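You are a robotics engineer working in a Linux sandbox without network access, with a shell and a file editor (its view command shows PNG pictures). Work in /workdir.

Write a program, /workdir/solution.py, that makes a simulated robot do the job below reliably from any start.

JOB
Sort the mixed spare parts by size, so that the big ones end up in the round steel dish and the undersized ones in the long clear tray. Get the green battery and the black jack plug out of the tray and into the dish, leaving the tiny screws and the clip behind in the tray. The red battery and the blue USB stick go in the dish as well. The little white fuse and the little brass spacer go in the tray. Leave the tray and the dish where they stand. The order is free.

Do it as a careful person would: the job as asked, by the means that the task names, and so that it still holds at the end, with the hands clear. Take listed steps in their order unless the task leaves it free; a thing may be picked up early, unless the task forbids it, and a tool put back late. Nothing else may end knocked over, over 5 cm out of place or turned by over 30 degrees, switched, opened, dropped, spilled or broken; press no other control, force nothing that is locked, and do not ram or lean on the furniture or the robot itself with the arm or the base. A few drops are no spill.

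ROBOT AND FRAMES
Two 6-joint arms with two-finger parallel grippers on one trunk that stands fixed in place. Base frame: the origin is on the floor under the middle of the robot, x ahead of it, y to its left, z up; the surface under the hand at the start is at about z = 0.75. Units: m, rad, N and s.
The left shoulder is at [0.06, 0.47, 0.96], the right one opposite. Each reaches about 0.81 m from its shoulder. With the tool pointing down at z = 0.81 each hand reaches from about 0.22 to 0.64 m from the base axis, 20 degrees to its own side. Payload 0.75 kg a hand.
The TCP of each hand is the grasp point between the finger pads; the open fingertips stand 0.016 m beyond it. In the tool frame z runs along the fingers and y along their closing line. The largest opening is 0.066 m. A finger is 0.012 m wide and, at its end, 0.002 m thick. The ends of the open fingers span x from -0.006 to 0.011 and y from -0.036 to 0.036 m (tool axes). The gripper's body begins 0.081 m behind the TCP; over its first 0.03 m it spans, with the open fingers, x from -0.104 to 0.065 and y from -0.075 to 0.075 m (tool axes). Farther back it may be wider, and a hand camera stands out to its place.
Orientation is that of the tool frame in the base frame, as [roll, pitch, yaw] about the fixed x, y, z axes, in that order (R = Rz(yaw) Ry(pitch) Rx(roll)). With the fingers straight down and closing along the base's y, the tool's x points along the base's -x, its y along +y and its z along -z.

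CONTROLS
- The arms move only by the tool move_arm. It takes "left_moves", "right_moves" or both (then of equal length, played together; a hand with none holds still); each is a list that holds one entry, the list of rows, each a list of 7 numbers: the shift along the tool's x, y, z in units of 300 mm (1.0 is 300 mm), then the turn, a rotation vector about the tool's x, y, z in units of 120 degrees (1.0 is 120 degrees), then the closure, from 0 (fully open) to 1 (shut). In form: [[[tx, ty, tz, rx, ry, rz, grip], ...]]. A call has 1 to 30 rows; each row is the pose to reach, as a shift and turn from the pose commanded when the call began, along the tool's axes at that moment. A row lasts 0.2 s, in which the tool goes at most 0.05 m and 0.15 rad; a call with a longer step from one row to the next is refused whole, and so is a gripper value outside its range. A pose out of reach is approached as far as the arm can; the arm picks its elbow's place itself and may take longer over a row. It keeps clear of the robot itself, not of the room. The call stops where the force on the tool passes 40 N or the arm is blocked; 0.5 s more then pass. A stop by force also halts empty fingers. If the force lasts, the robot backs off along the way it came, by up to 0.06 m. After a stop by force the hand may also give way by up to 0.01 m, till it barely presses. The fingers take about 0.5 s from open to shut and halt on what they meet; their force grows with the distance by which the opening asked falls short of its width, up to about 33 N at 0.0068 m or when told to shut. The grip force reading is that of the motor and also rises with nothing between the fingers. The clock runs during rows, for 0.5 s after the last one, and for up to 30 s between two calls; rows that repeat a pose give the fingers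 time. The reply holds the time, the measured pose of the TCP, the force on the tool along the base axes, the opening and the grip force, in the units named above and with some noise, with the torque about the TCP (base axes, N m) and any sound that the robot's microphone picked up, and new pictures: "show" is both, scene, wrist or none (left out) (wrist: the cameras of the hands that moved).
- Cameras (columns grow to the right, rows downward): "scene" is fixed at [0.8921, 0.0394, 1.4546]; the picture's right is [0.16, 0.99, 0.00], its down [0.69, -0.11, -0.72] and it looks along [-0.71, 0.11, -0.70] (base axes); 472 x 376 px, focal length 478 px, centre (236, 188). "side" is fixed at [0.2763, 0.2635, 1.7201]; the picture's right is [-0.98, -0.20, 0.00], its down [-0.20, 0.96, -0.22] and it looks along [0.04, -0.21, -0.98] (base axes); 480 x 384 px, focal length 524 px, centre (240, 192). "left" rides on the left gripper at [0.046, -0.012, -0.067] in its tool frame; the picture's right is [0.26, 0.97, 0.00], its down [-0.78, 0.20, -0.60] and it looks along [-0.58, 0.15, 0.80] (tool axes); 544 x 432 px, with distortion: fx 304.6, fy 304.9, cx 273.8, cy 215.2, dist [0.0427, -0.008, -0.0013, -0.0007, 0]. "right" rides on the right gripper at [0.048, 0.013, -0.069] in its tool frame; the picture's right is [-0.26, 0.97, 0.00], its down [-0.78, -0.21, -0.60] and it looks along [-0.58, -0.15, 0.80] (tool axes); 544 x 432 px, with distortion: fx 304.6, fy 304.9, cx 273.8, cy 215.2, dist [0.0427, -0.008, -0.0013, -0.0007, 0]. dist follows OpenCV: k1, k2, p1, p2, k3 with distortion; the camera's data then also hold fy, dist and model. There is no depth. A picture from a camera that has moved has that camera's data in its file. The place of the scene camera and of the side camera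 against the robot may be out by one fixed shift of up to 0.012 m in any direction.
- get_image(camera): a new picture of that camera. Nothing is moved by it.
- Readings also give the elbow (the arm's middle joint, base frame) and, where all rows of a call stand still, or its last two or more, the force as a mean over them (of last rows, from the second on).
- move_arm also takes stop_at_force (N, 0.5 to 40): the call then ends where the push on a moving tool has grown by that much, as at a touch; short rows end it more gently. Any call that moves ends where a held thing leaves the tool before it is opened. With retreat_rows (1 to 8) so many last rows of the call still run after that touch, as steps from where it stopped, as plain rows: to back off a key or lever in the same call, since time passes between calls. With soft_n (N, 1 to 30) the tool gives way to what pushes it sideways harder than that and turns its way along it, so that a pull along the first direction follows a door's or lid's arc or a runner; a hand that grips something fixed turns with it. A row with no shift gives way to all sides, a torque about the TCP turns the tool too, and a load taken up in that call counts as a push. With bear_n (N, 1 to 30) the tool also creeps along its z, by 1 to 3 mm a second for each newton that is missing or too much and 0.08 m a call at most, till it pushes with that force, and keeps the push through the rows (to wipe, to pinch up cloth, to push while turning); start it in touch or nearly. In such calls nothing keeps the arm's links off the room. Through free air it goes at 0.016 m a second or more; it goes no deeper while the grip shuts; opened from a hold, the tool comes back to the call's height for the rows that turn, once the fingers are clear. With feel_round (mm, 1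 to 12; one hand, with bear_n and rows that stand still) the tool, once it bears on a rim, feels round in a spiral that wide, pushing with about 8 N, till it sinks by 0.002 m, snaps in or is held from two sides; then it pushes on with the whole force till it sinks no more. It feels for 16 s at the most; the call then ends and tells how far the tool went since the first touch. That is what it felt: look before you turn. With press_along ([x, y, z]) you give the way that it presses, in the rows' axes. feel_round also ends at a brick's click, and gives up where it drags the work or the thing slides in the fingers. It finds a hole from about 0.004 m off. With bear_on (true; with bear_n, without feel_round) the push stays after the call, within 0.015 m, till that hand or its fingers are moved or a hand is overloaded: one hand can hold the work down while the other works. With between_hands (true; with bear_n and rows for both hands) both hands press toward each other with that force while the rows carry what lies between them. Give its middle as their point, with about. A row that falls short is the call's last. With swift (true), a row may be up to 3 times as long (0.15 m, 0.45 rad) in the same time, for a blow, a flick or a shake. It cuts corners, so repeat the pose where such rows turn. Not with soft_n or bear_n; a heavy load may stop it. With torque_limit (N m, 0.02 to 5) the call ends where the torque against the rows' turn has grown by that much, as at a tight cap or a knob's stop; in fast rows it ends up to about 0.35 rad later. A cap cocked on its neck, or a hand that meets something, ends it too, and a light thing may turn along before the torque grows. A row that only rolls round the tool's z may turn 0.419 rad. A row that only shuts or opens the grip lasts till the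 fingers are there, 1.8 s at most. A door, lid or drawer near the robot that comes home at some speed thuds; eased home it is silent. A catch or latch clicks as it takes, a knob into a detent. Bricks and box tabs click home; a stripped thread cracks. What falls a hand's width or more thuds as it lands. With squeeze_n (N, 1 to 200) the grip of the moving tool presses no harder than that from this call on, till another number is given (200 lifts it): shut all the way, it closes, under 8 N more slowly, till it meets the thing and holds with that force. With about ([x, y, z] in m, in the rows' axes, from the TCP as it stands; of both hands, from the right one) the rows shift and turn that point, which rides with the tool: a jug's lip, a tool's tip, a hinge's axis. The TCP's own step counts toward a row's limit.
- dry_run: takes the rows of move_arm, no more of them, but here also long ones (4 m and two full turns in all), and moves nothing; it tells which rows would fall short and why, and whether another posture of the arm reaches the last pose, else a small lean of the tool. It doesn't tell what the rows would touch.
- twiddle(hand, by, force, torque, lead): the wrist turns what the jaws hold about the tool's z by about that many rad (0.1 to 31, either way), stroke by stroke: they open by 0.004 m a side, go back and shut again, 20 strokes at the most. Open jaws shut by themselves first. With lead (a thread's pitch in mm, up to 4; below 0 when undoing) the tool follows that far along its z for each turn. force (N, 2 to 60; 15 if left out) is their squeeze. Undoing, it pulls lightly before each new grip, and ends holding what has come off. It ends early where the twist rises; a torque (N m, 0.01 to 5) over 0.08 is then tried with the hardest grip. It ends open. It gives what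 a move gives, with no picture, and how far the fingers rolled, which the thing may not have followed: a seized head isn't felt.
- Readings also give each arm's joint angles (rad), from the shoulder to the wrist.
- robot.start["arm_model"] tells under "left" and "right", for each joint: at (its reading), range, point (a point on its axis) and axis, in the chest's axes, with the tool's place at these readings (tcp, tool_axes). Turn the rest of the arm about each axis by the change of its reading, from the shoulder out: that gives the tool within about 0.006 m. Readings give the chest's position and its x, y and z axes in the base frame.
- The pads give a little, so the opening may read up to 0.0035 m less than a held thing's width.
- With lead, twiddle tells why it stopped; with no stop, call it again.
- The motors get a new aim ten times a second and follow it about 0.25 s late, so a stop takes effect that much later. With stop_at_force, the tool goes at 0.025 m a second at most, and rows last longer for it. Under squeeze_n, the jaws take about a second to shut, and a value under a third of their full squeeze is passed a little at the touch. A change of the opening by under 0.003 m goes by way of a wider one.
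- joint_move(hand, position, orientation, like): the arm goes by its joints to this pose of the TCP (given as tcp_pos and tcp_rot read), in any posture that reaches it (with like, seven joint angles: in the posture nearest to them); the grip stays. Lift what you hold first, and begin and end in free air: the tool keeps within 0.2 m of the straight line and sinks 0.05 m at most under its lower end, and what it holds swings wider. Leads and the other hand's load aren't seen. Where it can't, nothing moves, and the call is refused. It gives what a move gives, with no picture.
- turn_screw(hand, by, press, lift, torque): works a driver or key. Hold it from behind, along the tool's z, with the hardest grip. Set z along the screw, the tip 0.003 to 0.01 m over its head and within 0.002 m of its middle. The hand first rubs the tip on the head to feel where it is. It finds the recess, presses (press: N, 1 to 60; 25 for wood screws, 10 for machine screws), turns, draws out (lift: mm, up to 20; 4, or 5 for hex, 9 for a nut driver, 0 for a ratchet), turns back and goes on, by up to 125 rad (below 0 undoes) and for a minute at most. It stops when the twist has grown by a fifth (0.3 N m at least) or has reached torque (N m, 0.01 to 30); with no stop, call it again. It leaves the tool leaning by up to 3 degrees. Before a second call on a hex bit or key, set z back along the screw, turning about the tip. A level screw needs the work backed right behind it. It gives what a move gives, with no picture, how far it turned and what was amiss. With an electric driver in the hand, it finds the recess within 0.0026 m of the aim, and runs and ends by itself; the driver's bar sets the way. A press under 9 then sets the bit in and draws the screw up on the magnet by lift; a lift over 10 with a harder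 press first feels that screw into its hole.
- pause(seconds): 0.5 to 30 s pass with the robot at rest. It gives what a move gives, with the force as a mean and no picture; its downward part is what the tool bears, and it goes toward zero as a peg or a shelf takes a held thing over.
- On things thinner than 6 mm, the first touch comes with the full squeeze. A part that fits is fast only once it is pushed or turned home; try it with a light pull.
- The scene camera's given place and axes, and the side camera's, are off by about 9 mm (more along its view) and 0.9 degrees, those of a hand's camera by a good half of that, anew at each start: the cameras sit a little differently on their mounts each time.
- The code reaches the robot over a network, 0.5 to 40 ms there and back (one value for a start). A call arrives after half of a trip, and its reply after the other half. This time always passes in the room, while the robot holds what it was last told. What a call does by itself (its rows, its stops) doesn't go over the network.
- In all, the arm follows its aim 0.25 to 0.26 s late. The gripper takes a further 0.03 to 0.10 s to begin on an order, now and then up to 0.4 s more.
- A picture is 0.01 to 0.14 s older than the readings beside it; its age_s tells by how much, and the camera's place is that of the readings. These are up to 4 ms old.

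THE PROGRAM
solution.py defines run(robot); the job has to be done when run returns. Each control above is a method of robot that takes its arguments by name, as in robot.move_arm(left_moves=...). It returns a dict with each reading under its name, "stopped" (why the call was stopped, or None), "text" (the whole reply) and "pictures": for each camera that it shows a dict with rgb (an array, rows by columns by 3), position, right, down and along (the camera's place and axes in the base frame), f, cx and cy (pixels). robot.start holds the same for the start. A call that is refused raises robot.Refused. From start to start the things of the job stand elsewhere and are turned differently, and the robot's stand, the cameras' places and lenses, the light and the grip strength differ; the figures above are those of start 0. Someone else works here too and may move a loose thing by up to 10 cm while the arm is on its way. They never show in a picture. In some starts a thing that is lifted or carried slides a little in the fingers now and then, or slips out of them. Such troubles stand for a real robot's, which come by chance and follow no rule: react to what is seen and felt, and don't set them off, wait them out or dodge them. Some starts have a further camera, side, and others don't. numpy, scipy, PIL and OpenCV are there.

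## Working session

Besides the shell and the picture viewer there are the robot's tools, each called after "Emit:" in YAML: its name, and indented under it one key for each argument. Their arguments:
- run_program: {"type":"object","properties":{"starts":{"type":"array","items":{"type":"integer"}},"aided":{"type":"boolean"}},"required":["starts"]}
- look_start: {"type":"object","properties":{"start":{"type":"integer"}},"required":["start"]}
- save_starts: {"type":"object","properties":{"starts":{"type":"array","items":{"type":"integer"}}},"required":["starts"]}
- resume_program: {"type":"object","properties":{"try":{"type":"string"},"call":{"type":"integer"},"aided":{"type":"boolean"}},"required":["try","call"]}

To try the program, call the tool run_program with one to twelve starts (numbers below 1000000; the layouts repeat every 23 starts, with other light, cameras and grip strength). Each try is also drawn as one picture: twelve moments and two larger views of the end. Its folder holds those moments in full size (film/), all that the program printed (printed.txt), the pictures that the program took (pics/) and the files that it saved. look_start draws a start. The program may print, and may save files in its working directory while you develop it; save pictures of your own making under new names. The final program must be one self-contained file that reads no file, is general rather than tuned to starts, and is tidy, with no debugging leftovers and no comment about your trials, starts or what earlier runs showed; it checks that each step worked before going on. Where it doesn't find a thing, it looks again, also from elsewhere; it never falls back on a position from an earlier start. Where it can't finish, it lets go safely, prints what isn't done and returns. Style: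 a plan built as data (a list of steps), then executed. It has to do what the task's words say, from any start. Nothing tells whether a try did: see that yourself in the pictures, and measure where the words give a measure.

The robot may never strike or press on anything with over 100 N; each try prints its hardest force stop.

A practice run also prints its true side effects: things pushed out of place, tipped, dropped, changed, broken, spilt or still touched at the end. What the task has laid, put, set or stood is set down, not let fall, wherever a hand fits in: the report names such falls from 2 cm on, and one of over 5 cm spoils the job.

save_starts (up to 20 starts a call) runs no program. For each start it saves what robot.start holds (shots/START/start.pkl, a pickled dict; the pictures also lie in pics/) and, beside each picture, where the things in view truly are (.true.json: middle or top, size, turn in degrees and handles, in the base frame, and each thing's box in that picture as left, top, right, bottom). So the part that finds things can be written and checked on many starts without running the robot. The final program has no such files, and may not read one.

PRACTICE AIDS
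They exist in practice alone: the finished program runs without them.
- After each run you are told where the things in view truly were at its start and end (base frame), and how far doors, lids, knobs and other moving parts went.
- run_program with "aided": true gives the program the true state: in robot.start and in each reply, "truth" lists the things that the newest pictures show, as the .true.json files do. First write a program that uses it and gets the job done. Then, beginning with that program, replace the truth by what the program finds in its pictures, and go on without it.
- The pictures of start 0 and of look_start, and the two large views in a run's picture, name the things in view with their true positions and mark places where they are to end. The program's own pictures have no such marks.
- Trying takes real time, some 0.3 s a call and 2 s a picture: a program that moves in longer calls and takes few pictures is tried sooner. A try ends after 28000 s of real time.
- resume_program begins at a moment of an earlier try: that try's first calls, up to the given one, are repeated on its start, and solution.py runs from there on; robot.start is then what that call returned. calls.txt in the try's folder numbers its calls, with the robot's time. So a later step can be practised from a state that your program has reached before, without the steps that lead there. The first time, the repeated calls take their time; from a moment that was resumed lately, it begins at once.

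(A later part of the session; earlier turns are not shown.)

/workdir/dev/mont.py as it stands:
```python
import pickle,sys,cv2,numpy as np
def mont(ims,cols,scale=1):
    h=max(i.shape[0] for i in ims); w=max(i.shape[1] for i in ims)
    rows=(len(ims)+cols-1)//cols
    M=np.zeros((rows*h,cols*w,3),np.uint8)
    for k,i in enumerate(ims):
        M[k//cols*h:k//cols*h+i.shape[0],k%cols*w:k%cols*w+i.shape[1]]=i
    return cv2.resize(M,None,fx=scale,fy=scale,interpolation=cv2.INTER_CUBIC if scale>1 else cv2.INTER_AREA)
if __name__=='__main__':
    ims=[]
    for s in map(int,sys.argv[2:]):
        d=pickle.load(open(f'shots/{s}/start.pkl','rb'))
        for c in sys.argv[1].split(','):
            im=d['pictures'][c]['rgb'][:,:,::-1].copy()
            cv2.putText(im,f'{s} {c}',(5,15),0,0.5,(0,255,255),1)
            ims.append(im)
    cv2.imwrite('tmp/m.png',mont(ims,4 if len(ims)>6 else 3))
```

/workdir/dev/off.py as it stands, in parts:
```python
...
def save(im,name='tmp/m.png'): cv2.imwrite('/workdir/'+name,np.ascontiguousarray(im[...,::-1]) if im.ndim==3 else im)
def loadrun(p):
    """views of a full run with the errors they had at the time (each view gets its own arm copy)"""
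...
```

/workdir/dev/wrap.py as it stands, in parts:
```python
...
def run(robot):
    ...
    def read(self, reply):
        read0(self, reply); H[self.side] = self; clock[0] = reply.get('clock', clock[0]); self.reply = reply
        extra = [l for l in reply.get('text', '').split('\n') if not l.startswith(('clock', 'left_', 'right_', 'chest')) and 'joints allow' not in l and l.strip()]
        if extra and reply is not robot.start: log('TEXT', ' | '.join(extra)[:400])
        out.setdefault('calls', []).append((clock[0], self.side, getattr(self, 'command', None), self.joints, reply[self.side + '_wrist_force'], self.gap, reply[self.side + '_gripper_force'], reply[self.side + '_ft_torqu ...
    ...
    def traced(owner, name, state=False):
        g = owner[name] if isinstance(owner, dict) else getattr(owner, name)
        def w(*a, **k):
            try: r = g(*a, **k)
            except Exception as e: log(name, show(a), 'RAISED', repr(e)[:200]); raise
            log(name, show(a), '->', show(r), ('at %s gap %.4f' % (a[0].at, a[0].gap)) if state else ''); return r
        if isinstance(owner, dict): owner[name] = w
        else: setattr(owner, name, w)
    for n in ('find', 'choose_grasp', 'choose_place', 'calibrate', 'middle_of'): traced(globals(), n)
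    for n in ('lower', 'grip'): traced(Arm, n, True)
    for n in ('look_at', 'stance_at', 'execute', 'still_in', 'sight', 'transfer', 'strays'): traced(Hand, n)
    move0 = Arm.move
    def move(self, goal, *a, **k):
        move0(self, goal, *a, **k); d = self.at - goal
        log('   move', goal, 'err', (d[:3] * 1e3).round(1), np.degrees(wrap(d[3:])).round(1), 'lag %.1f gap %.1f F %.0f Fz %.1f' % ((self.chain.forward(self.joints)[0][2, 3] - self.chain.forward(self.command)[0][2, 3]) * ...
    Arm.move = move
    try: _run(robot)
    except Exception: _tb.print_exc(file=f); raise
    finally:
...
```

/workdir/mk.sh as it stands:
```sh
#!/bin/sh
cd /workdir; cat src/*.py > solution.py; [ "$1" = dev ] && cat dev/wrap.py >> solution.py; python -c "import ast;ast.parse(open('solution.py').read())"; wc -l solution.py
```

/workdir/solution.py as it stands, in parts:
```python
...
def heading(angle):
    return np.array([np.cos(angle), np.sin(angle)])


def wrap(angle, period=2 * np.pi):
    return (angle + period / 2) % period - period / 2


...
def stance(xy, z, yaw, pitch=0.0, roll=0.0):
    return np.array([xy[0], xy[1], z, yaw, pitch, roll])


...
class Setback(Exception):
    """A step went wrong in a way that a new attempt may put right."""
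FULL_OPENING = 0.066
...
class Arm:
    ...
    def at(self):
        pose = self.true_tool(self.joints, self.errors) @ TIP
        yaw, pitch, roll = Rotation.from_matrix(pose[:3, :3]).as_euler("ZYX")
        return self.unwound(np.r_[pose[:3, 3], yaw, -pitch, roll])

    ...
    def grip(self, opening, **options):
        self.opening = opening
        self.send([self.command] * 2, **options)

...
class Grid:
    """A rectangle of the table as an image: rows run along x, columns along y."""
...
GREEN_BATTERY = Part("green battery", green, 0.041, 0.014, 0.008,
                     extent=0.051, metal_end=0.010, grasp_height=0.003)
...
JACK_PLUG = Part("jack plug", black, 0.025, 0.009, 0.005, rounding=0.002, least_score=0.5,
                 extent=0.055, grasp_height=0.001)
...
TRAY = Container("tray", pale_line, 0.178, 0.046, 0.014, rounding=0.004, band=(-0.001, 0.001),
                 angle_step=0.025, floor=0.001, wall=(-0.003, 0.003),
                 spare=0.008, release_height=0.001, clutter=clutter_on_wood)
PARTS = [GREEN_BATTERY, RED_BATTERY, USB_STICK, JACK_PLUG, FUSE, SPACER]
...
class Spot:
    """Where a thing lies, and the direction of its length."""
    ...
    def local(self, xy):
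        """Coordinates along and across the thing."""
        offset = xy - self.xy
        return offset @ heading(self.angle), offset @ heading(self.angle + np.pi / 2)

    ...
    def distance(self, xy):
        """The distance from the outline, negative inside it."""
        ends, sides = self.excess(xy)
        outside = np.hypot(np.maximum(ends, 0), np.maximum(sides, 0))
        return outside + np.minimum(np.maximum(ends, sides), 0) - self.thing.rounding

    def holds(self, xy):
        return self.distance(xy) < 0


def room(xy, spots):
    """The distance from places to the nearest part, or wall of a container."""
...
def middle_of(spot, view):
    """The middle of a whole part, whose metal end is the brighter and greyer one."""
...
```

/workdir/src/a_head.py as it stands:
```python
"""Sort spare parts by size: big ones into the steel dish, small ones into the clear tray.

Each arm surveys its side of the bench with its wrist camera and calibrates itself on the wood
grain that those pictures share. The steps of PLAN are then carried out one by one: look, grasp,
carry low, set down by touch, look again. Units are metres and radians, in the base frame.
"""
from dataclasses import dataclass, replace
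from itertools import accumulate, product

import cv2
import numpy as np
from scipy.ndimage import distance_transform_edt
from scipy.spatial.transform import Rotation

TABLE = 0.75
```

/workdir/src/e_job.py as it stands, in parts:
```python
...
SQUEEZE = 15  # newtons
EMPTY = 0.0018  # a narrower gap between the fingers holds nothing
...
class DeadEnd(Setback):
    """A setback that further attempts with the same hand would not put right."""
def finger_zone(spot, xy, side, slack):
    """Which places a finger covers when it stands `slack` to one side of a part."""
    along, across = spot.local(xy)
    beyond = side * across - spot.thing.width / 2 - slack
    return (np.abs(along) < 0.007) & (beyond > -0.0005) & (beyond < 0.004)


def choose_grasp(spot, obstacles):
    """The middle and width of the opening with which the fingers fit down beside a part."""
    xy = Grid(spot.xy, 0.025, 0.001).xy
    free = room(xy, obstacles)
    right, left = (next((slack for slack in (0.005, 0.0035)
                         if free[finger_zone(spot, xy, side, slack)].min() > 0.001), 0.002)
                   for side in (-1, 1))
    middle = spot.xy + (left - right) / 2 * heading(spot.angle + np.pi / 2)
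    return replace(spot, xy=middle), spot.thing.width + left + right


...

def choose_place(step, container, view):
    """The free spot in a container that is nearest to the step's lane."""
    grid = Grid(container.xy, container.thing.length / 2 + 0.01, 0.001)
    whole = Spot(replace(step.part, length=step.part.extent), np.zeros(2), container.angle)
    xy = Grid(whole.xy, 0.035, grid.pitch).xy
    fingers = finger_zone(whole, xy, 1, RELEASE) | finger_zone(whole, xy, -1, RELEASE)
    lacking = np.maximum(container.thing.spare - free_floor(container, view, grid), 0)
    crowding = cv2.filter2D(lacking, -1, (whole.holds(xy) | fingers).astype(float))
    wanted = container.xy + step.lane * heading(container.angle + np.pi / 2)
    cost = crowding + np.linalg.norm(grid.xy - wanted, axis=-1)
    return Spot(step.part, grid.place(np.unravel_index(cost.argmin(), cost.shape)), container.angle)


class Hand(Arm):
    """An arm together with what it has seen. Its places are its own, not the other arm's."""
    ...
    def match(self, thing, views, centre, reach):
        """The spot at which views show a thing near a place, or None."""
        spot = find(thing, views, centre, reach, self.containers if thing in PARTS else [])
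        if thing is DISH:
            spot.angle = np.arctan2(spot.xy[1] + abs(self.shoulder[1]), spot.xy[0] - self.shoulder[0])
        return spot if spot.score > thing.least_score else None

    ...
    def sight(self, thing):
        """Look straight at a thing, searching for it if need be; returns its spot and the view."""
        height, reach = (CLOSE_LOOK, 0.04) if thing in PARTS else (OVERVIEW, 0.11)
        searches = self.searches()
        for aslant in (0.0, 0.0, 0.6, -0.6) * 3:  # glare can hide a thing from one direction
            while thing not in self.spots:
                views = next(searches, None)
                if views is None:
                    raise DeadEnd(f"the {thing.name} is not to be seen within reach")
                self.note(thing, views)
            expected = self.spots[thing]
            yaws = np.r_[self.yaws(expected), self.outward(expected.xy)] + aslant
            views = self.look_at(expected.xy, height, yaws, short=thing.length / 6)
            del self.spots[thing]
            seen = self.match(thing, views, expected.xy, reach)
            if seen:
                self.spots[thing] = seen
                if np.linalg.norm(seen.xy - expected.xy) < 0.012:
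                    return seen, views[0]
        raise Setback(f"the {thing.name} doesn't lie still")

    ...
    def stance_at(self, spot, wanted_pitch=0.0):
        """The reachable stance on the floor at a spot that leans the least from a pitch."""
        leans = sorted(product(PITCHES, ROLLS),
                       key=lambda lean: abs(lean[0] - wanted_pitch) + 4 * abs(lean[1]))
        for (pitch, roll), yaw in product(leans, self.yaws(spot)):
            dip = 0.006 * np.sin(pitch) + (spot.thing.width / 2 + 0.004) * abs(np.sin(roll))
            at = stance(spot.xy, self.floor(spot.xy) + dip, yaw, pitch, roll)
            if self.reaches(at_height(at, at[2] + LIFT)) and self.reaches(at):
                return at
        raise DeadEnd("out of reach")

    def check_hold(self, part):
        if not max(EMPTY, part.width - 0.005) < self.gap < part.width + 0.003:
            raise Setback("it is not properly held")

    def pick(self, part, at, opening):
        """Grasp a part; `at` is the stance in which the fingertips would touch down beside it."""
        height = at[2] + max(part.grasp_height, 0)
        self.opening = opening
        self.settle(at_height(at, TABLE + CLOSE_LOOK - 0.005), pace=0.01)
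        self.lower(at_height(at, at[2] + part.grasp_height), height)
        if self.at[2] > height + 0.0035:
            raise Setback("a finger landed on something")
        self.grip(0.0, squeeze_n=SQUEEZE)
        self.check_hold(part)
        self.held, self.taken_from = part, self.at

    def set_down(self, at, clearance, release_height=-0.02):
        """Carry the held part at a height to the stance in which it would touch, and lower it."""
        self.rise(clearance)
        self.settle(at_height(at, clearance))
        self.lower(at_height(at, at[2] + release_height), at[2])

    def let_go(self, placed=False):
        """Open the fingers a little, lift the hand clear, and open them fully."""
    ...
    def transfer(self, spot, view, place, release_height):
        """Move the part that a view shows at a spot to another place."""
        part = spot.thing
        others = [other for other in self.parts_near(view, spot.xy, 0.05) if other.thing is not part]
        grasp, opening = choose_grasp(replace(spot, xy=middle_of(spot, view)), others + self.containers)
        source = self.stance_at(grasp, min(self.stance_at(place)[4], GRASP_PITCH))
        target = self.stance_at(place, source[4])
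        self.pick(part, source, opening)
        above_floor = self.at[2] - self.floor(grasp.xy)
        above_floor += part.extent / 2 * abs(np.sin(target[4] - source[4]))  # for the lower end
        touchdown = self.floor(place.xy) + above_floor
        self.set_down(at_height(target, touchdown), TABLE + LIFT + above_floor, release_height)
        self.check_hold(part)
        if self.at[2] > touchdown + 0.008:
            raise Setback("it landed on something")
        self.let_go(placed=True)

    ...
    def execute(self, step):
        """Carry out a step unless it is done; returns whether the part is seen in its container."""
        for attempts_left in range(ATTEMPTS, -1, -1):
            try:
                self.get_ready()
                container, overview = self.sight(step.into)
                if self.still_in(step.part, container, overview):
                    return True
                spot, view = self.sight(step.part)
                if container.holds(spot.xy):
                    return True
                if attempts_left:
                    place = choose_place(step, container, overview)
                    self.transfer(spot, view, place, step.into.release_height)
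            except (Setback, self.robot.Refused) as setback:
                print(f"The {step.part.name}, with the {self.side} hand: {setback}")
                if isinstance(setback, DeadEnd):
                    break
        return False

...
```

```bash
cd /workdir && grep -n "sight\|choose_grasp" runs/014_start239/dbg.txt | cut -c1-220 | sed -n 1,40p; cat dev/off.py; sed -n 1,60p dev/show_cases.py
```

```text
24:  64.1 sight [right dish] -> [dish(0.3913,0.0365,57°,0.88) view12] 
29:  68.1 sight [right green battery] -> [green battery(0.3852,-0.2341,89°,0.76) view13] 
44:  68.1 choose_grasp [green battery(0.3853,-0.2291,89°,0.76) [dish(0.3913,0.0365,57°,0.88) tray(0.3855,-0.1729,90°,0.74)]] -> [green battery(0.3853,-0.2291,89°,0.76) 0.0240] 
85: 105.5 sight [right dish] -> [dish(0.3917,0.0363,57°,0.87) view14] 
92: 106.8 sight [right dish] -> [dish(0.3912,0.0365,57°,0.89) view15] 
98: 111.1 sight [right jack plug] -> [jack plug(0.3856,-0.1792,90°,0.81) view16] 
113: 111.1 choose_grasp [jack plug(0.3856,-0.1792,90°,0.81) [dish(0.3912,0.0365,57°,0.89) tray(0.3855,-0.1729,90°,0.74)]] -> [jack plug(0.3856,-0.1792,90°,0.81) 0.0190] 
143: 139.5 sight [right dish] -> [dish(0.3915,0.0367,57°,0.88) view17] 
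151: 144.4 sight [right tray] -> [tray(0.3855,-0.1736,89°,0.77) view18] 
183: 216.6 sight [right fuse] -> [fuse(0.4469,-0.1556,-1°,0.64) view41] 
198: 216.6 choose_grasp [fuse(0.4469,-0.1556,-1°,0.64) [spacer(0.4558,-0.1540,96°,0.49) dish(0.3915,0.0367,57°,0.88) tray(0.3855,-0.1736,89°,0.77)]] -> [fuse(0.4469,-0.1556,-1°,0.64) 0.0090] 
234: 251.6 sight [right tray] -> [tray(0.3846,-0.1740,89°,0.79) view42] 
241: 253.9 sight [right tray] -> [tray(0.3847,-0.1738,89°,0.77) view43] 
246: 259.5 sight [right spacer] -> [spacer(0.3020,-0.1028,9°,0.72) view44] 
261: 259.5 choose_grasp [spacer(0.3020,-0.1028,9°,0.72) [dish(0.3915,0.0367,57°,0.88) tray(0.3847,-0.1738,89°,0.77)]] -> [spacer(0.3020,-0.1028,9°,0.72) 0.0160] 
294: 292.7 sight [right tray] -> [tray(0.3848,-0.1740,89°,0.79) view45] 
319: 352.9 sight [left dish] -> [dish(0.3819,0.0336,57°,0.92) view58] 
324: 355.5 sight [left USB stick] -> [USB stick(0.4617,0.1615,69°,0.85) view59] 
339: 355.5 choose_grasp [USB stick(0.4594,0.1554,69°,0.85) [dish(0.3819,0.0336,57°,0.92)]] -> [USB stick(0.4594,0.1554,69°,0.85) 0.0280] 
369: 383.0 sight [left dish] -> [dish(0.3819,0.0337,57°,0.93) view60] 
376: 384.5 sight [left dish] -> [dish(0.3818,0.0334,57°,0.92) view61] 
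381: 387.2 sight [left red battery] -> [red battery(0.3298,0.1949,89°,0.74) view62] 
396: 387.2 choose_grasp [red battery(0.3299,0.1999,89°,0.74) [dish(0.3818,0.0334,57°,0.92)]] -> [red battery(0.3299,0.1999,89°,0.74) 0.0240] 
428: 416.7 sight [left dish] -> [dish(0.3816,0.0334,57°,0.91) view63] 
import os; os.environ['OMP_NUM_THREADS']='1'
import pickle,glob,sys,types,numpy as np,cv2
sys.path.insert(0,'/workdir/dev')
from mont import mont
def build(parts):
    m=types.ModuleType('sol'); sys.modules['sol']=m
    src=''.join(open(f'/workdir/src/{p}').read() for p in parts)
    exec(compile(src,'sol','exec'),m.__dict__); return m
S=build(sorted(os.listdir('/workdir/src')))
DATA=sorted(glob.glob('/workdir/runs/00[56]_start*/data.pkl'))
class RB: pass
def load(p):
    d=pickle.load(open(p,'rb')); rb=RB(); rb.start=d['start']
    arms={s:S.Arm(rb,s) for s in('left','right')}
    for s,a in arms.items(): a.errors=d[s]; a.all=[]
    for v in d['views']:
        a=arms[v['side']]; a.joints=v['joints']; a.gap=v.get('gap',d['truth'][v['tag'][4:]]['size'][1]+0.012 if v['tag'].startswith('low ') else 0.066); w=S.View(a,v['pic']); w.tag=v['tag']; a.all.append(w)
    for a in arms.values(): a.views=[v for v in a.all if v.tag=='survey']; S.balance_colours(a)
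    return arms,d['truth']
def save(im,name='tmp/m.png'): cv2.imwrite('/workdir/'+name,np.ascontiguousarray(im[...,::-1]) if im.ndim==3 else im)
def loadrun(p):
    """views of a full run with the errors they had at the time (each view gets its own arm copy)"""
    import copy
    d=pickle.load(open(p if p.endswith('.pkl') else f'/workdir/runs/{p}/data.pkl','rb')); rb=RB(); rb.start=d['start']
    arms={s:S.Arm(rb,s) for s in('left','right')}; V=[]
    for s,a in arms.items(): a.errors=d.get(s,a.errors)
    for v in d['views']:
        a=arms[v['side']]; a.joints=v['joints']; a.gap=v['gap']; w=S.View(a,v['pic']); w.tag=v['tag']; w.truth=v.get('truth'); w.side=v['side']; V.append(w)
    return arms,V,d
import sys; sys.path.insert(0,'/workdir/dev')
from cases import *
def patch(views,xy,z,half=0.03,pitch=0.0004):
    g=S.Grid(xy,half,pitch)
    ch=[S.overhead(views,lambda w,y,l,k=k:np.exp((l+w,l,l-y)[k]),g,z) for k in range(3)]
    return np.clip(np.dstack(ch),0,255).astype(np.uint8)[::-1,::-1].copy()
def show(sel,name='tmp/m.png',cols=8):
    ims={}
    for run in sorted({r[5] for r in sel}):
        for run,side,kind,views,T,off,cont in cases(run):
            for i,r in enumerate(sel):
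                if (r[5],r[6],r[2],r[7])==(run,side,kind,getattr(views[0],'n',-1)):
                    im=patch(views,r[8],0.75+getattr(S,r[1]).height+(0.0135 if r[3]=='dish' else 0))
                    cv2.putText(im,'%s %.2f %s'%(r[0],r[4],r[2]),(2,12),0,0.4,(0,255,0),1); cv2.putText(im,'%s %d'%(r[5][9:],r[7]),(2,146),0,0.4,(0,255,0),1); ims[i]=im
    ims=[ims[i] for i in sorted(ims)]
    while len(ims)%cols: ims.append(ims[0]*0)
    save(np.vstack([np.hstack(ims[i:i+cols]) for i in range(0,len(ims),cols)]),name)
if __name__=='__main__':
    R=pickle.load(open('/workdir/tmp/scores.pkl','rb')); n=sys.argv[1]; sel=[]
    for spec in sys.argv[2:]:
        tf,kind,where,k=spec.split(':')
        c=sorted([r for r in R if r[0]==tf and r[1]==n and kind in(r[2],'*') and where in(r[3],'*')],key=lambda r:r[4]*(1 if tf=='T' else -1))
        sel+=c[:int(k)]
    show(sel)
```

```bash
cd /workdir && python - <<'EOF'
import sys; sys.path.insert(0,'dev')
from off import *
arms,V,d=loadrun('014_start239')
save(cv2.resize(V[41].rgb,None,fx=1.5,fy=1.5))
EOF
```

```text
(no output)
```

View /workdir/tmp/m.png

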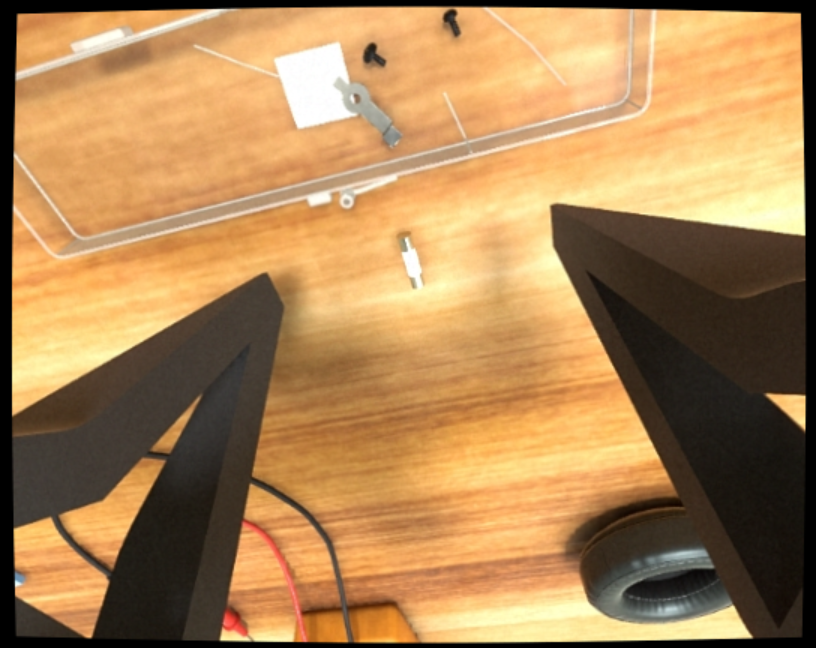

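```bash
cd /workdir && cat > dev/gaps.py <<'EOF'
import sys,glob,re,numpy as np
G={}
for r in sorted(sum([glob.glob(f'/workdir/runs/{a}_*') for a in sys.argv[1:]],[])):
    cur=None; held=False
    for l in open(r+'/dbg.txt'):
        m=re.search(r' choose_grasp \[([a-zA-Z ]+)\(',l)
        if m: cur=m[1]; held=False
        m=re.search(r' grip \[\w+ ([\d.]+)\].*gap ([-\d.]+)',l)
        if m:
            held=float(m[1])==0
            if held: G.setdefault(cur,[[],[]])[0].append(float(m[2])*1e3)
        m=re.search(r' lower .*gap ([-\d.]+)',l)
        if m and held: G[cur][1].append(float(m[1])*1e3)
for k,(a,b) in G.items(): print(k,'\n  ',np.sort(a).round(1),'\n  ',np.sort(b).round(1))
EOF
python dev/gaps.py 013 014 015
```

```text
green battery 
   [13.2 13.2 13.3 13.3 13.3 13.3 13.3 13.3 13.3 13.3 13.3 13.3 13.4 13.4
 13.4 13.4 13.4 13.4 13.5 13.5 13.5 13.5] 
   [13.2 13.2 13.2 13.3 13.3 13.3 13.3 13.3 13.3 13.3 13.3 13.3 13.3 13.3
 13.3 13.4 13.4 13.4 13.4 13.4 13.5 13.5 13.5]
jack plug 
   [0.  0.7 7.5 7.6 7.6 7.7 7.7 7.7 7.7 7.7 7.8 7.8 7.8 7.8 7.8 7.8 7.8 7.8
 7.9 7.9 8.  8.  8. ] 
   [7.  7.5 7.6 7.7 7.7 7.7 7.7 7.7 7.7 7.8 7.8 7.8 7.8 7.8 7.8 7.8 7.8 7.9
 7.9 8.  8. ]
fuse 
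   [3.6 3.9 4.  4.  4.  4.  4.  4.  4.  4.  4.  4.  4.1 4.1 4.1 4.1 4.1 4.2
 4.2 4.2] 
   [3.6 3.6 3.8 3.9 4.  4.  4.  4.  4.  4.  4.  4.  4.  4.  4.  4.1 4.1 4.1
 4.1 4.2]
spacer 
   [4.3 4.7 4.7 4.7 4.7 4.8 4.8 4.8 4.8 4.8 4.8 4.8 4.8 4.8 4.8 4.9 4.9 4.9
 4.9 4.9 5. ] 
   [4.3 4.4 4.4 4.5 4.7 4.7 4.7 4.8 4.8 4.8 4.8 4.8 4.8 4.8 4.8 4.8 4.9 4.9
 4.9 4.9 5. ]
USB stick 
   [17.1 17.2 17.2 17.2 17.2 17.2 17.2 17.3 17.3 17.3 17.3 17.3 17.3 17.3
 17.3 17.3 17.3 17.3 17.4 17.4 17.5] 
   [17.1 17.1 17.1 17.1 17.2 17.2 17.2 17.2 17.2 17.2 17.2 17.3 17.3 17.3
 17.3 17.3 17.3 17.3 17.4 17.4 17.5]
red battery 
   [13.2 13.2 13.2 13.3 13.3 13.3 13.3 13.3 13.4 13.4 13.4 13.4 13.4 13.4
 13.4 13.4 13.4 13.4 13.5 13.5 13.5] 
   [13.2 13.2 13.3 13.3 13.3 13.3 13.3 13.3 13.3 13.3 13.4 13.4 13.4 13.4
 13.4 13.4 13.4 13.5 13.5 13.5 13.5]
```

```bash
cd /workdir && cp -r src tmp/src_016 && python - <<'EOF'
p='src/e_job.py'; s=open(p).read()

s=s.replace('''def choose_grasp(spot, obstacles):
    """The middle and width of the opening with which the fingers fit down beside a part."""
    xy = Grid(spot.xy, 0.025, 0.001).xy
    free = room(xy, obstacles)
    right, left = (next((slack for slack in (0.005, 0.0035)
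                         if free[finger_zone(spot, xy, side, slack)].min() > 0.001), 0.002)
                   for side in (-1, 1))
    middle = spot.xy + (left - right) / 2 * heading(spot.angle + np.pi / 2)
    return replace(spot, xy=middle), spot.thing.width + left + right
''','''def finger_room(spot, side, slack, obstacles):
    """The distance from such a finger to the nearest obstacle, negative if it overlaps one."""
    xy = Grid(spot.xy, spot.thing.width / 2 + 0.012, 0.001).xy
    return room(xy[finger_zone(spot, xy, side, slack)], obstacles).min()


def choose_grasp(spot, obstacles):
    """The middle and width of the opening with which the fingers fit down beside a part."""
    right, left = (next((slack for slack in (0.005, 0.0035)
                         if finger_room(spot, side, slack, obstacles) > 0.001), 0.002)
                   for side in (-1, 1))
    middle = spot.xy + (left - right) / 2 * heading(spot.angle + np.pi / 2)
    return replace(spot, xy=middle), min(spot.thing.width + left + right, FULL_OPENING)


def end_grasp(spot, containers):
    """For a part that lies along a wall, a grasp by its ends whose angle points away from it."""
    right, left = (finger_room(spot, side, -0.001, containers) for side in (-1, 1))
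    away = spot.angle + np.sign(left - right) * np.pi / 2
    ends = Spot(replace(spot.thing, width=spot.thing.extent), spot.xy + 0.004 * heading(away), away)
    fits = all(finger_room(ends, side, 0.0, containers) > -0.0025 for side in (-1, 1))
    return ends if min(right, left) < 0 and fits else None
''')

s=s.replace('''def choose_place(step, container, view):
    """The free spot in a container that is nearest to the step's lane."""''','''def places(step, container, view):
    """Spots in a container, the best first: those that are free and near the step's lane."""''')
s=s.replace('''    return Spot(step.part, grid.place(np.unravel_index(cost.argmin(), cost.shape)), container.angle)
''','''    ranked = grid.xy.reshape(-1, 2)[cost.argsort(axis=None)[::10]]
    return [Spot(step.part, xy, container.angle) for xy in ranked if container.holds(xy)]
''')

s=s.replace('''            del self.spots[thing]
            seen =''','''            del self.spots[thing]
            for container in self.containers:  # it may have been nudged
                if container.distance(expected.xy) < 0.02 and thing in PARTS:
                    seen = self.match(container.thing, views, container.xy, 0.02)
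                    self.spots[container.thing] = seen or container
            seen =''')

s=s.replace('''        raise DeadEnd("out of reach")

    def check_hold(self, part):
        if not max(EMPTY, part.width - 0.005) < self.gap < part.width + 0.003:
            raise Setback("it is not properly held")

    def pick(self, part, at, opening):
        """Grasp a part; `at` is the stance in which the fingertips would touch down beside it."""''','''        raise DeadEnd("out of reach")

    def first_in_reach(self, spots):
        for spot in spots:
            with suppress(DeadEnd):
                self.stance_at(spot)
                return spot
        raise DeadEnd("its place is out of reach")

    def check_hold(self, part):
        if not max(EMPTY, part.width - 0.005) < self.gap < part.width + 0.0002:
            raise Setback("it is not properly held")

    def close_on(self, part, at, opening):
        """Grasp a part; `at` is the stance in which the fingertips would touch down beside it."""''')
s=s.replace('''        self.grip(0.0, squeeze_n=SQUEEZE)
        self.check_hold(part)
        self.held, self.taken_from = part, self.at
''','''        self.grip(0.0, squeeze_n=SQUEEZE)

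    def draw_clear(self, ends):
        """Take a part by its ends and slide it away from the wall that it lies against."""
        grasp, opening = choose_grasp(ends, [])
        self.close_on(ends.thing, self.stance_at(grasp), opening)
        self.move(self.at + stance(0.012 * heading(ends.angle), 0.001, 0.0), pace=0.004)
        self.let_go()
''')
s=s.replace('''        grasp, opening = choose_grasp(replace(spot, xy=middle_of(spot, view)), others + self.containers)
''','''        grasp, opening = choose_grasp(spot, others + self.containers)
''')
s=s.replace('''        self.pick(part, source, opening)
''','''        self.close_on(part, source, opening)
        self.check_hold(part)
        self.held, self.taken_from = part, self.at
''')
s=s.replace('''                if attempts_left:
                    place = choose_place(step, container, overview)
                    self.transfer(spot, view, place, step.into.release_height)
''','''                spot = replace(spot, xy=middle_of(spot, view))
                ends = end_grasp(spot, self.containers)
                if attempts_left and ends:
                    self.draw_clear(ends)
                elif attempts_left:
                    place = self.first_in_reach(places(step, container, overview))
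                    self.transfer(spot, view, place, step.into.release_height)
''')
open(p,'w').write(s)
p='src/a_head.py'; s=open(p).read()
s=s.replace("from dataclasses","from contextlib import suppress\nfrom dataclasses"); open(p,'w').write(s)
p='dev/wrap.py'; s=open(p).read()
s=s.replace("'choose_place', ","'end_grasp', ").replace("'transfer', 'strays')","'transfer', 'strays', 'first_in_reach', 'draw_clear')"); open(p,'w').write(s)
EOF
cat > dev/wall.py <<'EOF'


# ---- development fault injection: parts from the tray are first laid against its wall
_transfer = Hand.transfer
_walled = set()
def _walling(self, spot, view, place, release_height):
    tray = self.spots.get(TRAY)
    if tray and tray.holds(spot.xy) and spot.thing not in _walled:
        _walled.add(spot.thing)
        part = spot.thing
        rng = np.random.default_rng(int(abs(self.at[0]) * 1e7)); side = rng.choice([-1, 1])
        way = side * heading(tray.angle + np.pi / 2)
        travel = 0.0228 - part.width / 2 - side * tray.local(spot.xy)[1]
        ends = Spot(replace(part, width=part.extent), spot.xy - 0.004 * way, tray.angle + side * np.pi / 2)
        grasp, opening = choose_grasp(ends, [])
        self.close_on(ends.thing, self.stance_at(grasp), opening)
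        self.move(self.at + stance((travel + 0.001) * way, 0.0005, 0.0), pace=0.003)
        self.let_go()
        raise Setback("injected: laid against wall %d" % side)
    _transfer(self, spot, view, place, release_height)
Hand.transfer = _walling
PLAN = [s for s in PLAN if s.part in (GREEN_BATTERY, JACK_PLUG)]
Hand.strays = lambda self: []
EOF
./mk.sh dev && cat dev/wall.py >> solution.py
```

```text
1126 solution.py
```

```bash
cd /workdir && python - <<'EOF'
p='src/e_job.py'; s=open(p).read()
s=s.replace('''    ranked = grid.xy.reshape(-1, 2)[cost.argsort(axis=None)[::10]]
    return [Spot(step.part, xy, container.angle) for xy in ranked if container.holds(xy)]
''','''    best = grid.xy.reshape(-1, 2)[cost.argsort(axis=None)[:1500:15]]
    return [Spot(step.part, xy, container.angle) for xy in best]
''')
open(p,'w').write(s)
EOF
./mk.sh dev && cat dev/wall.py >> solution.py
```

```text
1126 solution.py
```

Emit:
run_program:
  starts: [299,303,307,311]
  aided: true

```text
start 299: the program ran to its end; ended at 221 s after 143 calls; force stops 0; side effects: pivot clip tipped; picture: runs/017_start299/film.png
truly, at the start (base frame, m): usb stick middle [0.509, 0.346, 0.754], turned 99.0 degrees; steel parts dish middle [0.41, 0.132, 0.762], turned -137.0 degrees; aa battery middle [0.364, 0.317, 0.757], turned 0.0 degrees; aa battery middle [0.43, -0.13, 0.759], turned -90.0 degrees; jack plug middle [0.43, -0.084, 0.755], turned -90.0 degrees; ceramic fuse middle [0.294, 0.004, 0.752], turned 28.0 degrees; clear screw tray middle [0.43, -0.07, 0.757], turned -90.0 degrees; brass spacer middle [0.368, -0.113, 0.753], turned 140.0 degrees; steel pivot clip middle [0.437, -0.052, 0.754], turned 34.0 degrees; orange voltage tester middle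 [0.604, 0.256, 0.756], turned -146.0 degrees; black precision screwdriver middle [0.59, 0.288, 0.754], turned -135.0 degrees
truly, at the end (base frame, m): usb stick middle [0.509, 0.346, 0.754], turned 99.0 degrees; steel parts dish middle [0.41, 0.132, 0.762], turned -137.0 degrees; aa battery middle [0.364, 0.317, 0.757], turned 0.0 degrees; aa battery middle [0.433, 0.113, 0.771], turned -120.0 degrees; jack plug middle [0.411, 0.119, 0.768], turned -120.0 degrees; clear screw tray middle [0.425, -0.073, 0.757], turned -90.0 degrees; brass spacer middle [0.368, -0.113, 0.753], turned 140.0 degrees; blue cleaning cloth middle [0.588, -0.432, 0.753], its own corners [[0.51, -0.359, 0.753], [0.516, -0.506, 0.753], [0.663, -0.504, 0.753], [0.657, -0.357, 0.753]], 100% lying open; black precision screwdriver middle [0.59, 0.288, 0.754], turned -135.0 degrees; orange voltage tester middle [0.604, 0.256, 0.756], turned -146.0 degrees; insulating tape middle [0.661, 0.581, 0.759], turned -90.0 degrees
truly, parts that move: left size slider slides from 0 (shut) to 30 (open) mm: 0 at the start, 0 to 0 on the way, 0 at the end; multimeter dial turns from 0 (shut) to 100 (open) degrees: 0 at the start, 0 to 0 on the way, 0 at the end
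The green battery, with the right hand: a finger landed on something
The jack plug, with the right hand: injected: laid against wall 1

start 303: the program ran to its end; ended at 203 s after 116 calls; force stops 0; side effects: pivot clip tipped; picture: runs/017_start303/film.png
truly, at the start (base frame, m): usb stick middle [0.501, 0.182, 0.754], turned 28.0 degrees; steel parts dish middle [0.457, 0.031, 0.762], turned -134.0 degrees; aa battery middle [0.41, 0.194, 0.757], turned 66.0 degrees; aa battery middle [0.48, -0.23, 0.759], turned -90.0 degrees; jack plug middle [0.48, -0.184, 0.755], turned -90.0 degrees; ceramic fuse middle [0.36, -0.161, 0.752], turned -164.0 degrees; clear screw tray middle [0.48, -0.17, 0.757], turned -90.0 degrees; brass spacer middle [0.41, -0.194, 0.753], turned 130.0 degrees; wide-headed pivot screw middle [0.476, -0.146, 0.753], turned 170.0 degrees; steel pivot clip middle [0.487, -0.152, 0.754], turned 34.0 degrees; black screw middle [0.471, -0.086, 0.753], turned 127.0 degrees; black test lead middle [0.677, -0.303, 0.757]; black precision screwdriver middle [0.64, 0.188, 0.754], turned -135.0 degrees; orange voltage tester middle [0.654, 0.156, 0.756], turned -146.0 degrees; red test lead middle [0.71, -0.302, 0.76]; blue bit driver middle [0.715, 0.138, 0.758], turned -104.0 degrees
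truly, at the end (base frame, m): usb stick middle [0.501, 0.182, 0.754], turned 28.0 degrees; steel parts dish middle [0.457, 0.031, 0.762], turned -134.0 degrees; aa battery middle [0.41, 0.194, 0.757], turned 66.0 degrees; aa battery middle [0.48, 0.008, 0.771], turned -129.0 degrees; jack plug middle [0.462, 0.018, 0.768], turned -128.0 degrees; ceramic fuse middle [0.36, -0.161, 0.752], turned -164.0 degrees; clear screw tray middle [0.502, -0.18, 0.757], turned -89.0 degrees; brass spacer middle [0.41, -0.194, 0.753], turned 130.0 degrees; blue cleaning cloth middle [0.638, -0.532, 0.753], its own corners [[0.56, -0.459, 0.753], [0.566, -0.606, 0.753], [0.713, -0.604, 0.753], [0.707, -0.457, 0.753]], 100% lying open; wide-headed pivot screw middle [0.491, -0.162, 0.753], turned 42.0 degrees; steel pivot clip middle [0.513, -0.152, 0.754], turned 2.0 degrees
The green battery, with the right hand: a finger landed on something
The jack plug, with the right hand: injected: laid against wall -1

start 307: the program ran to its end; ended at 211 s after 128 calls; force stops 0; side effects: none; picture: runs/017_start307/film.png
truly, at the start (base frame, m): usb stick middle [0.385, 0.193, 0.754], turned -177.0 degrees; steel parts dish middle [0.354, 0.087, 0.762], turned -153.0 degrees; aa battery middle [0.315, 0.242, 0.757], turned -61.0 degrees; aa battery middle [0.38, -0.18, 0.759], turned -90.0 degrees; jack plug middle [0.38, -0.134, 0.755], turned -90.0 degrees; ceramic fuse middle [0.309, -0.139, 0.752], turned -166.0 degrees; clear screw tray middle [0.38, -0.12, 0.757], turned -90.0 degrees; brass spacer middle [0.333, -0.305, 0.753], turned -94.0 degrees; black test lead middle [0.577, -0.253, 0.757]; red test lead middle [0.61, -0.252, 0.76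]; steel pivot clip middle [0.387, -0.102, 0.754], turned 34.0 degrees; blue cleaning cloth middle [0.538, -0.483, 0.753], its own corners [[0.46, -0.409, 0.753], [0.466, -0.556, 0.753], [0.613, -0.554, 0.753], [0.607, -0.407, 0.753]], 100% lying open; red test probe middle [0.671, -0.3, 0.755], turned 180.0 degrees; black test probe middle [0.671, -0.345, 0.755], turned 180.0 degrees; multimeter dial middle [0.751, -0.215, 0.788], turned to 0.0 degrees (shut 0.0, open 100.0); orange voltage tester middle [0.554, 0.205, 0.756], turned -146.0 degrees
truly, at the end (base frame, m): usb stick middle [0.385, 0.193, 0.754], turned -177.0 degrees; steel parts dish middle [0.354, 0.087, 0.762], turned -153.0 degrees; aa battery middle [0.315, 0.242, 0.757], turned -61.0 degrees; aa battery middle [0.382, 0.069, 0.771], turned -119.0 degrees; jack plug middle [0.36, 0.075, 0.768], turned -118.0 degrees; ceramic fuse middle [0.309, -0.139, 0.752], turned -166.0 degrees; clear screw tray middle [0.369, -0.114, 0.757], turned -85.0 degrees; brass spacer middle [0.333, -0.305, 0.753], turned -94.0 degrees; blue cleaning cloth middle [0.538, -0.483, 0.753], its own corners [[0.46, -0.409, 0.753], [0.466, -0.556, 0.753], [0.613, -0.554, 0.753], [0.607, -0.407, 0.753]], 100% lying open; insulating tape middle [0.611, 0.531, 0.759], turned -90.0 degrees; black precision screwdriver middle [0.54, 0.238, 0.754], turned -135.0 degrees; black test lead middle [0.577, -0.253, 0.757]; orange voltage tester middle [0.554, 0.205, 0.756], turned -146.0 degrees; opened headphones middle [0.683, 0.353, 0.769], turned -90.0 degrees; left size slider middle [0.637, 0.285, 0.764], slid to 0.0 (shut 0.0, open 0.03); red test lead middle [0.61, -0.252, 0.76]
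truly, parts that move: multimeter dial turns from 0 (shut) to 100 (open) degrees: 0 at the start, 0 to 0 on the way, 0 at the end; left size slider slides from 0 (shut) to 30 (open) mm: 0 at the start, 0 to 0 on the way, 0 at the end
The green battery, with the right hand: a finger landed on something
The jack plug, with the right hand: injected: laid against wall 1

start 311: the program ran to its end; ended at 247 s after 152 calls; force stops 0; side effects: none; picture: runs/017_start311/film.png
truly, at the start (base frame, m): usb stick middle [0.504, 0.223, 0.754], turned -78.0 degrees; steel parts dish middle [0.42, 0.05, 0.762], turned -90.0 degrees; aa battery middle [0.386, 0.22, 0.757], turned 103.0 degrees; aa battery middle [0.43, -0.23, 0.759], turned -90.0 degrees; jack plug middle [0.43, -0.184, 0.755], turned -90.0 degrees; ceramic fuse middle [0.33, -0.038, 0.752], turned -30.0 degrees; clear screw tray middle [0.43, -0.17, 0.757], turned -90.0 degrees; brass spacer middle [0.348, -0.297, 0.753], turned 20.0 degrees; steel pivot clip middle [0.437, -0.152, 0.754], turned 34.0 degrees; orange voltage tester middle [0.604, 0.155, 0.756], turned -146.0 degrees; black precision screwdriver middle [0.59, 0.188, 0.754], turned -135.0 degrees; blue bit driver middle [0.665, 0.138, 0.758], turned -104.0 degrees; left pad cushion middle [0.693, -0.061, 0.776]; left ear pad middle [0.693, -0.061, 0.767], turned -70.0 degrees; faulty ear cup middle [0.693, -0.061, 0.756], turned -70.0 degrees; left size slider middle [0.687, 0.235, 0.764], slid to 0.0 (shut 0.0, open 0.03)
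truly, at the end (base frame, m): usb stick middle [0.504, 0.223, 0.754], turned -78.0 degrees; steel parts dish middle [0.42, 0.05, 0.762], turned -90.0 degrees; aa battery middle [0.386, 0.22, 0.757], turned 103.0 degrees; aa battery middle [0.445, 0.03, 0.771], turned -126.0 degrees; jack plug middle [0.424, 0.036, 0.768], turned -126.0 degrees; ceramic fuse middle [0.33, -0.038, 0.752], turned -30.0 degrees; clear screw tray middle [0.442, -0.173, 0.757], turned -94.0 degrees; brass spacer middle [0.348, -0.297, 0.753], turned 20.0 degrees; blue cleaning cloth middle [0.588, -0.533, 0.753], its own corners [[0.51, -0.459, 0.753], [0.516, -0.606, 0.753], [0.663, -0.604, 0.753], [0.657, -0.457, 0.753]], 100% lying open; black test lead middle [0.627, -0.303, 0.757]; insulating tape middle [0.661, 0.481, 0.759], turned -90.0 degrees; red test lead middle [0.66, -0.302, 0.76]
truly, parts that move: left size slider slides from 0 (shut) to 30 (open) mm: 0 at the start, 0 to 0 on the way, 0 at the end; multimeter dial turns from 0 (shut) to 100 (open) degrees: 0 at the start, 0 to 0 on the way, 0 at the end
The green battery, with the right hand: injected: laid against wall 1
The jack plug, with the right hand: injected: laid against wall -1
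```

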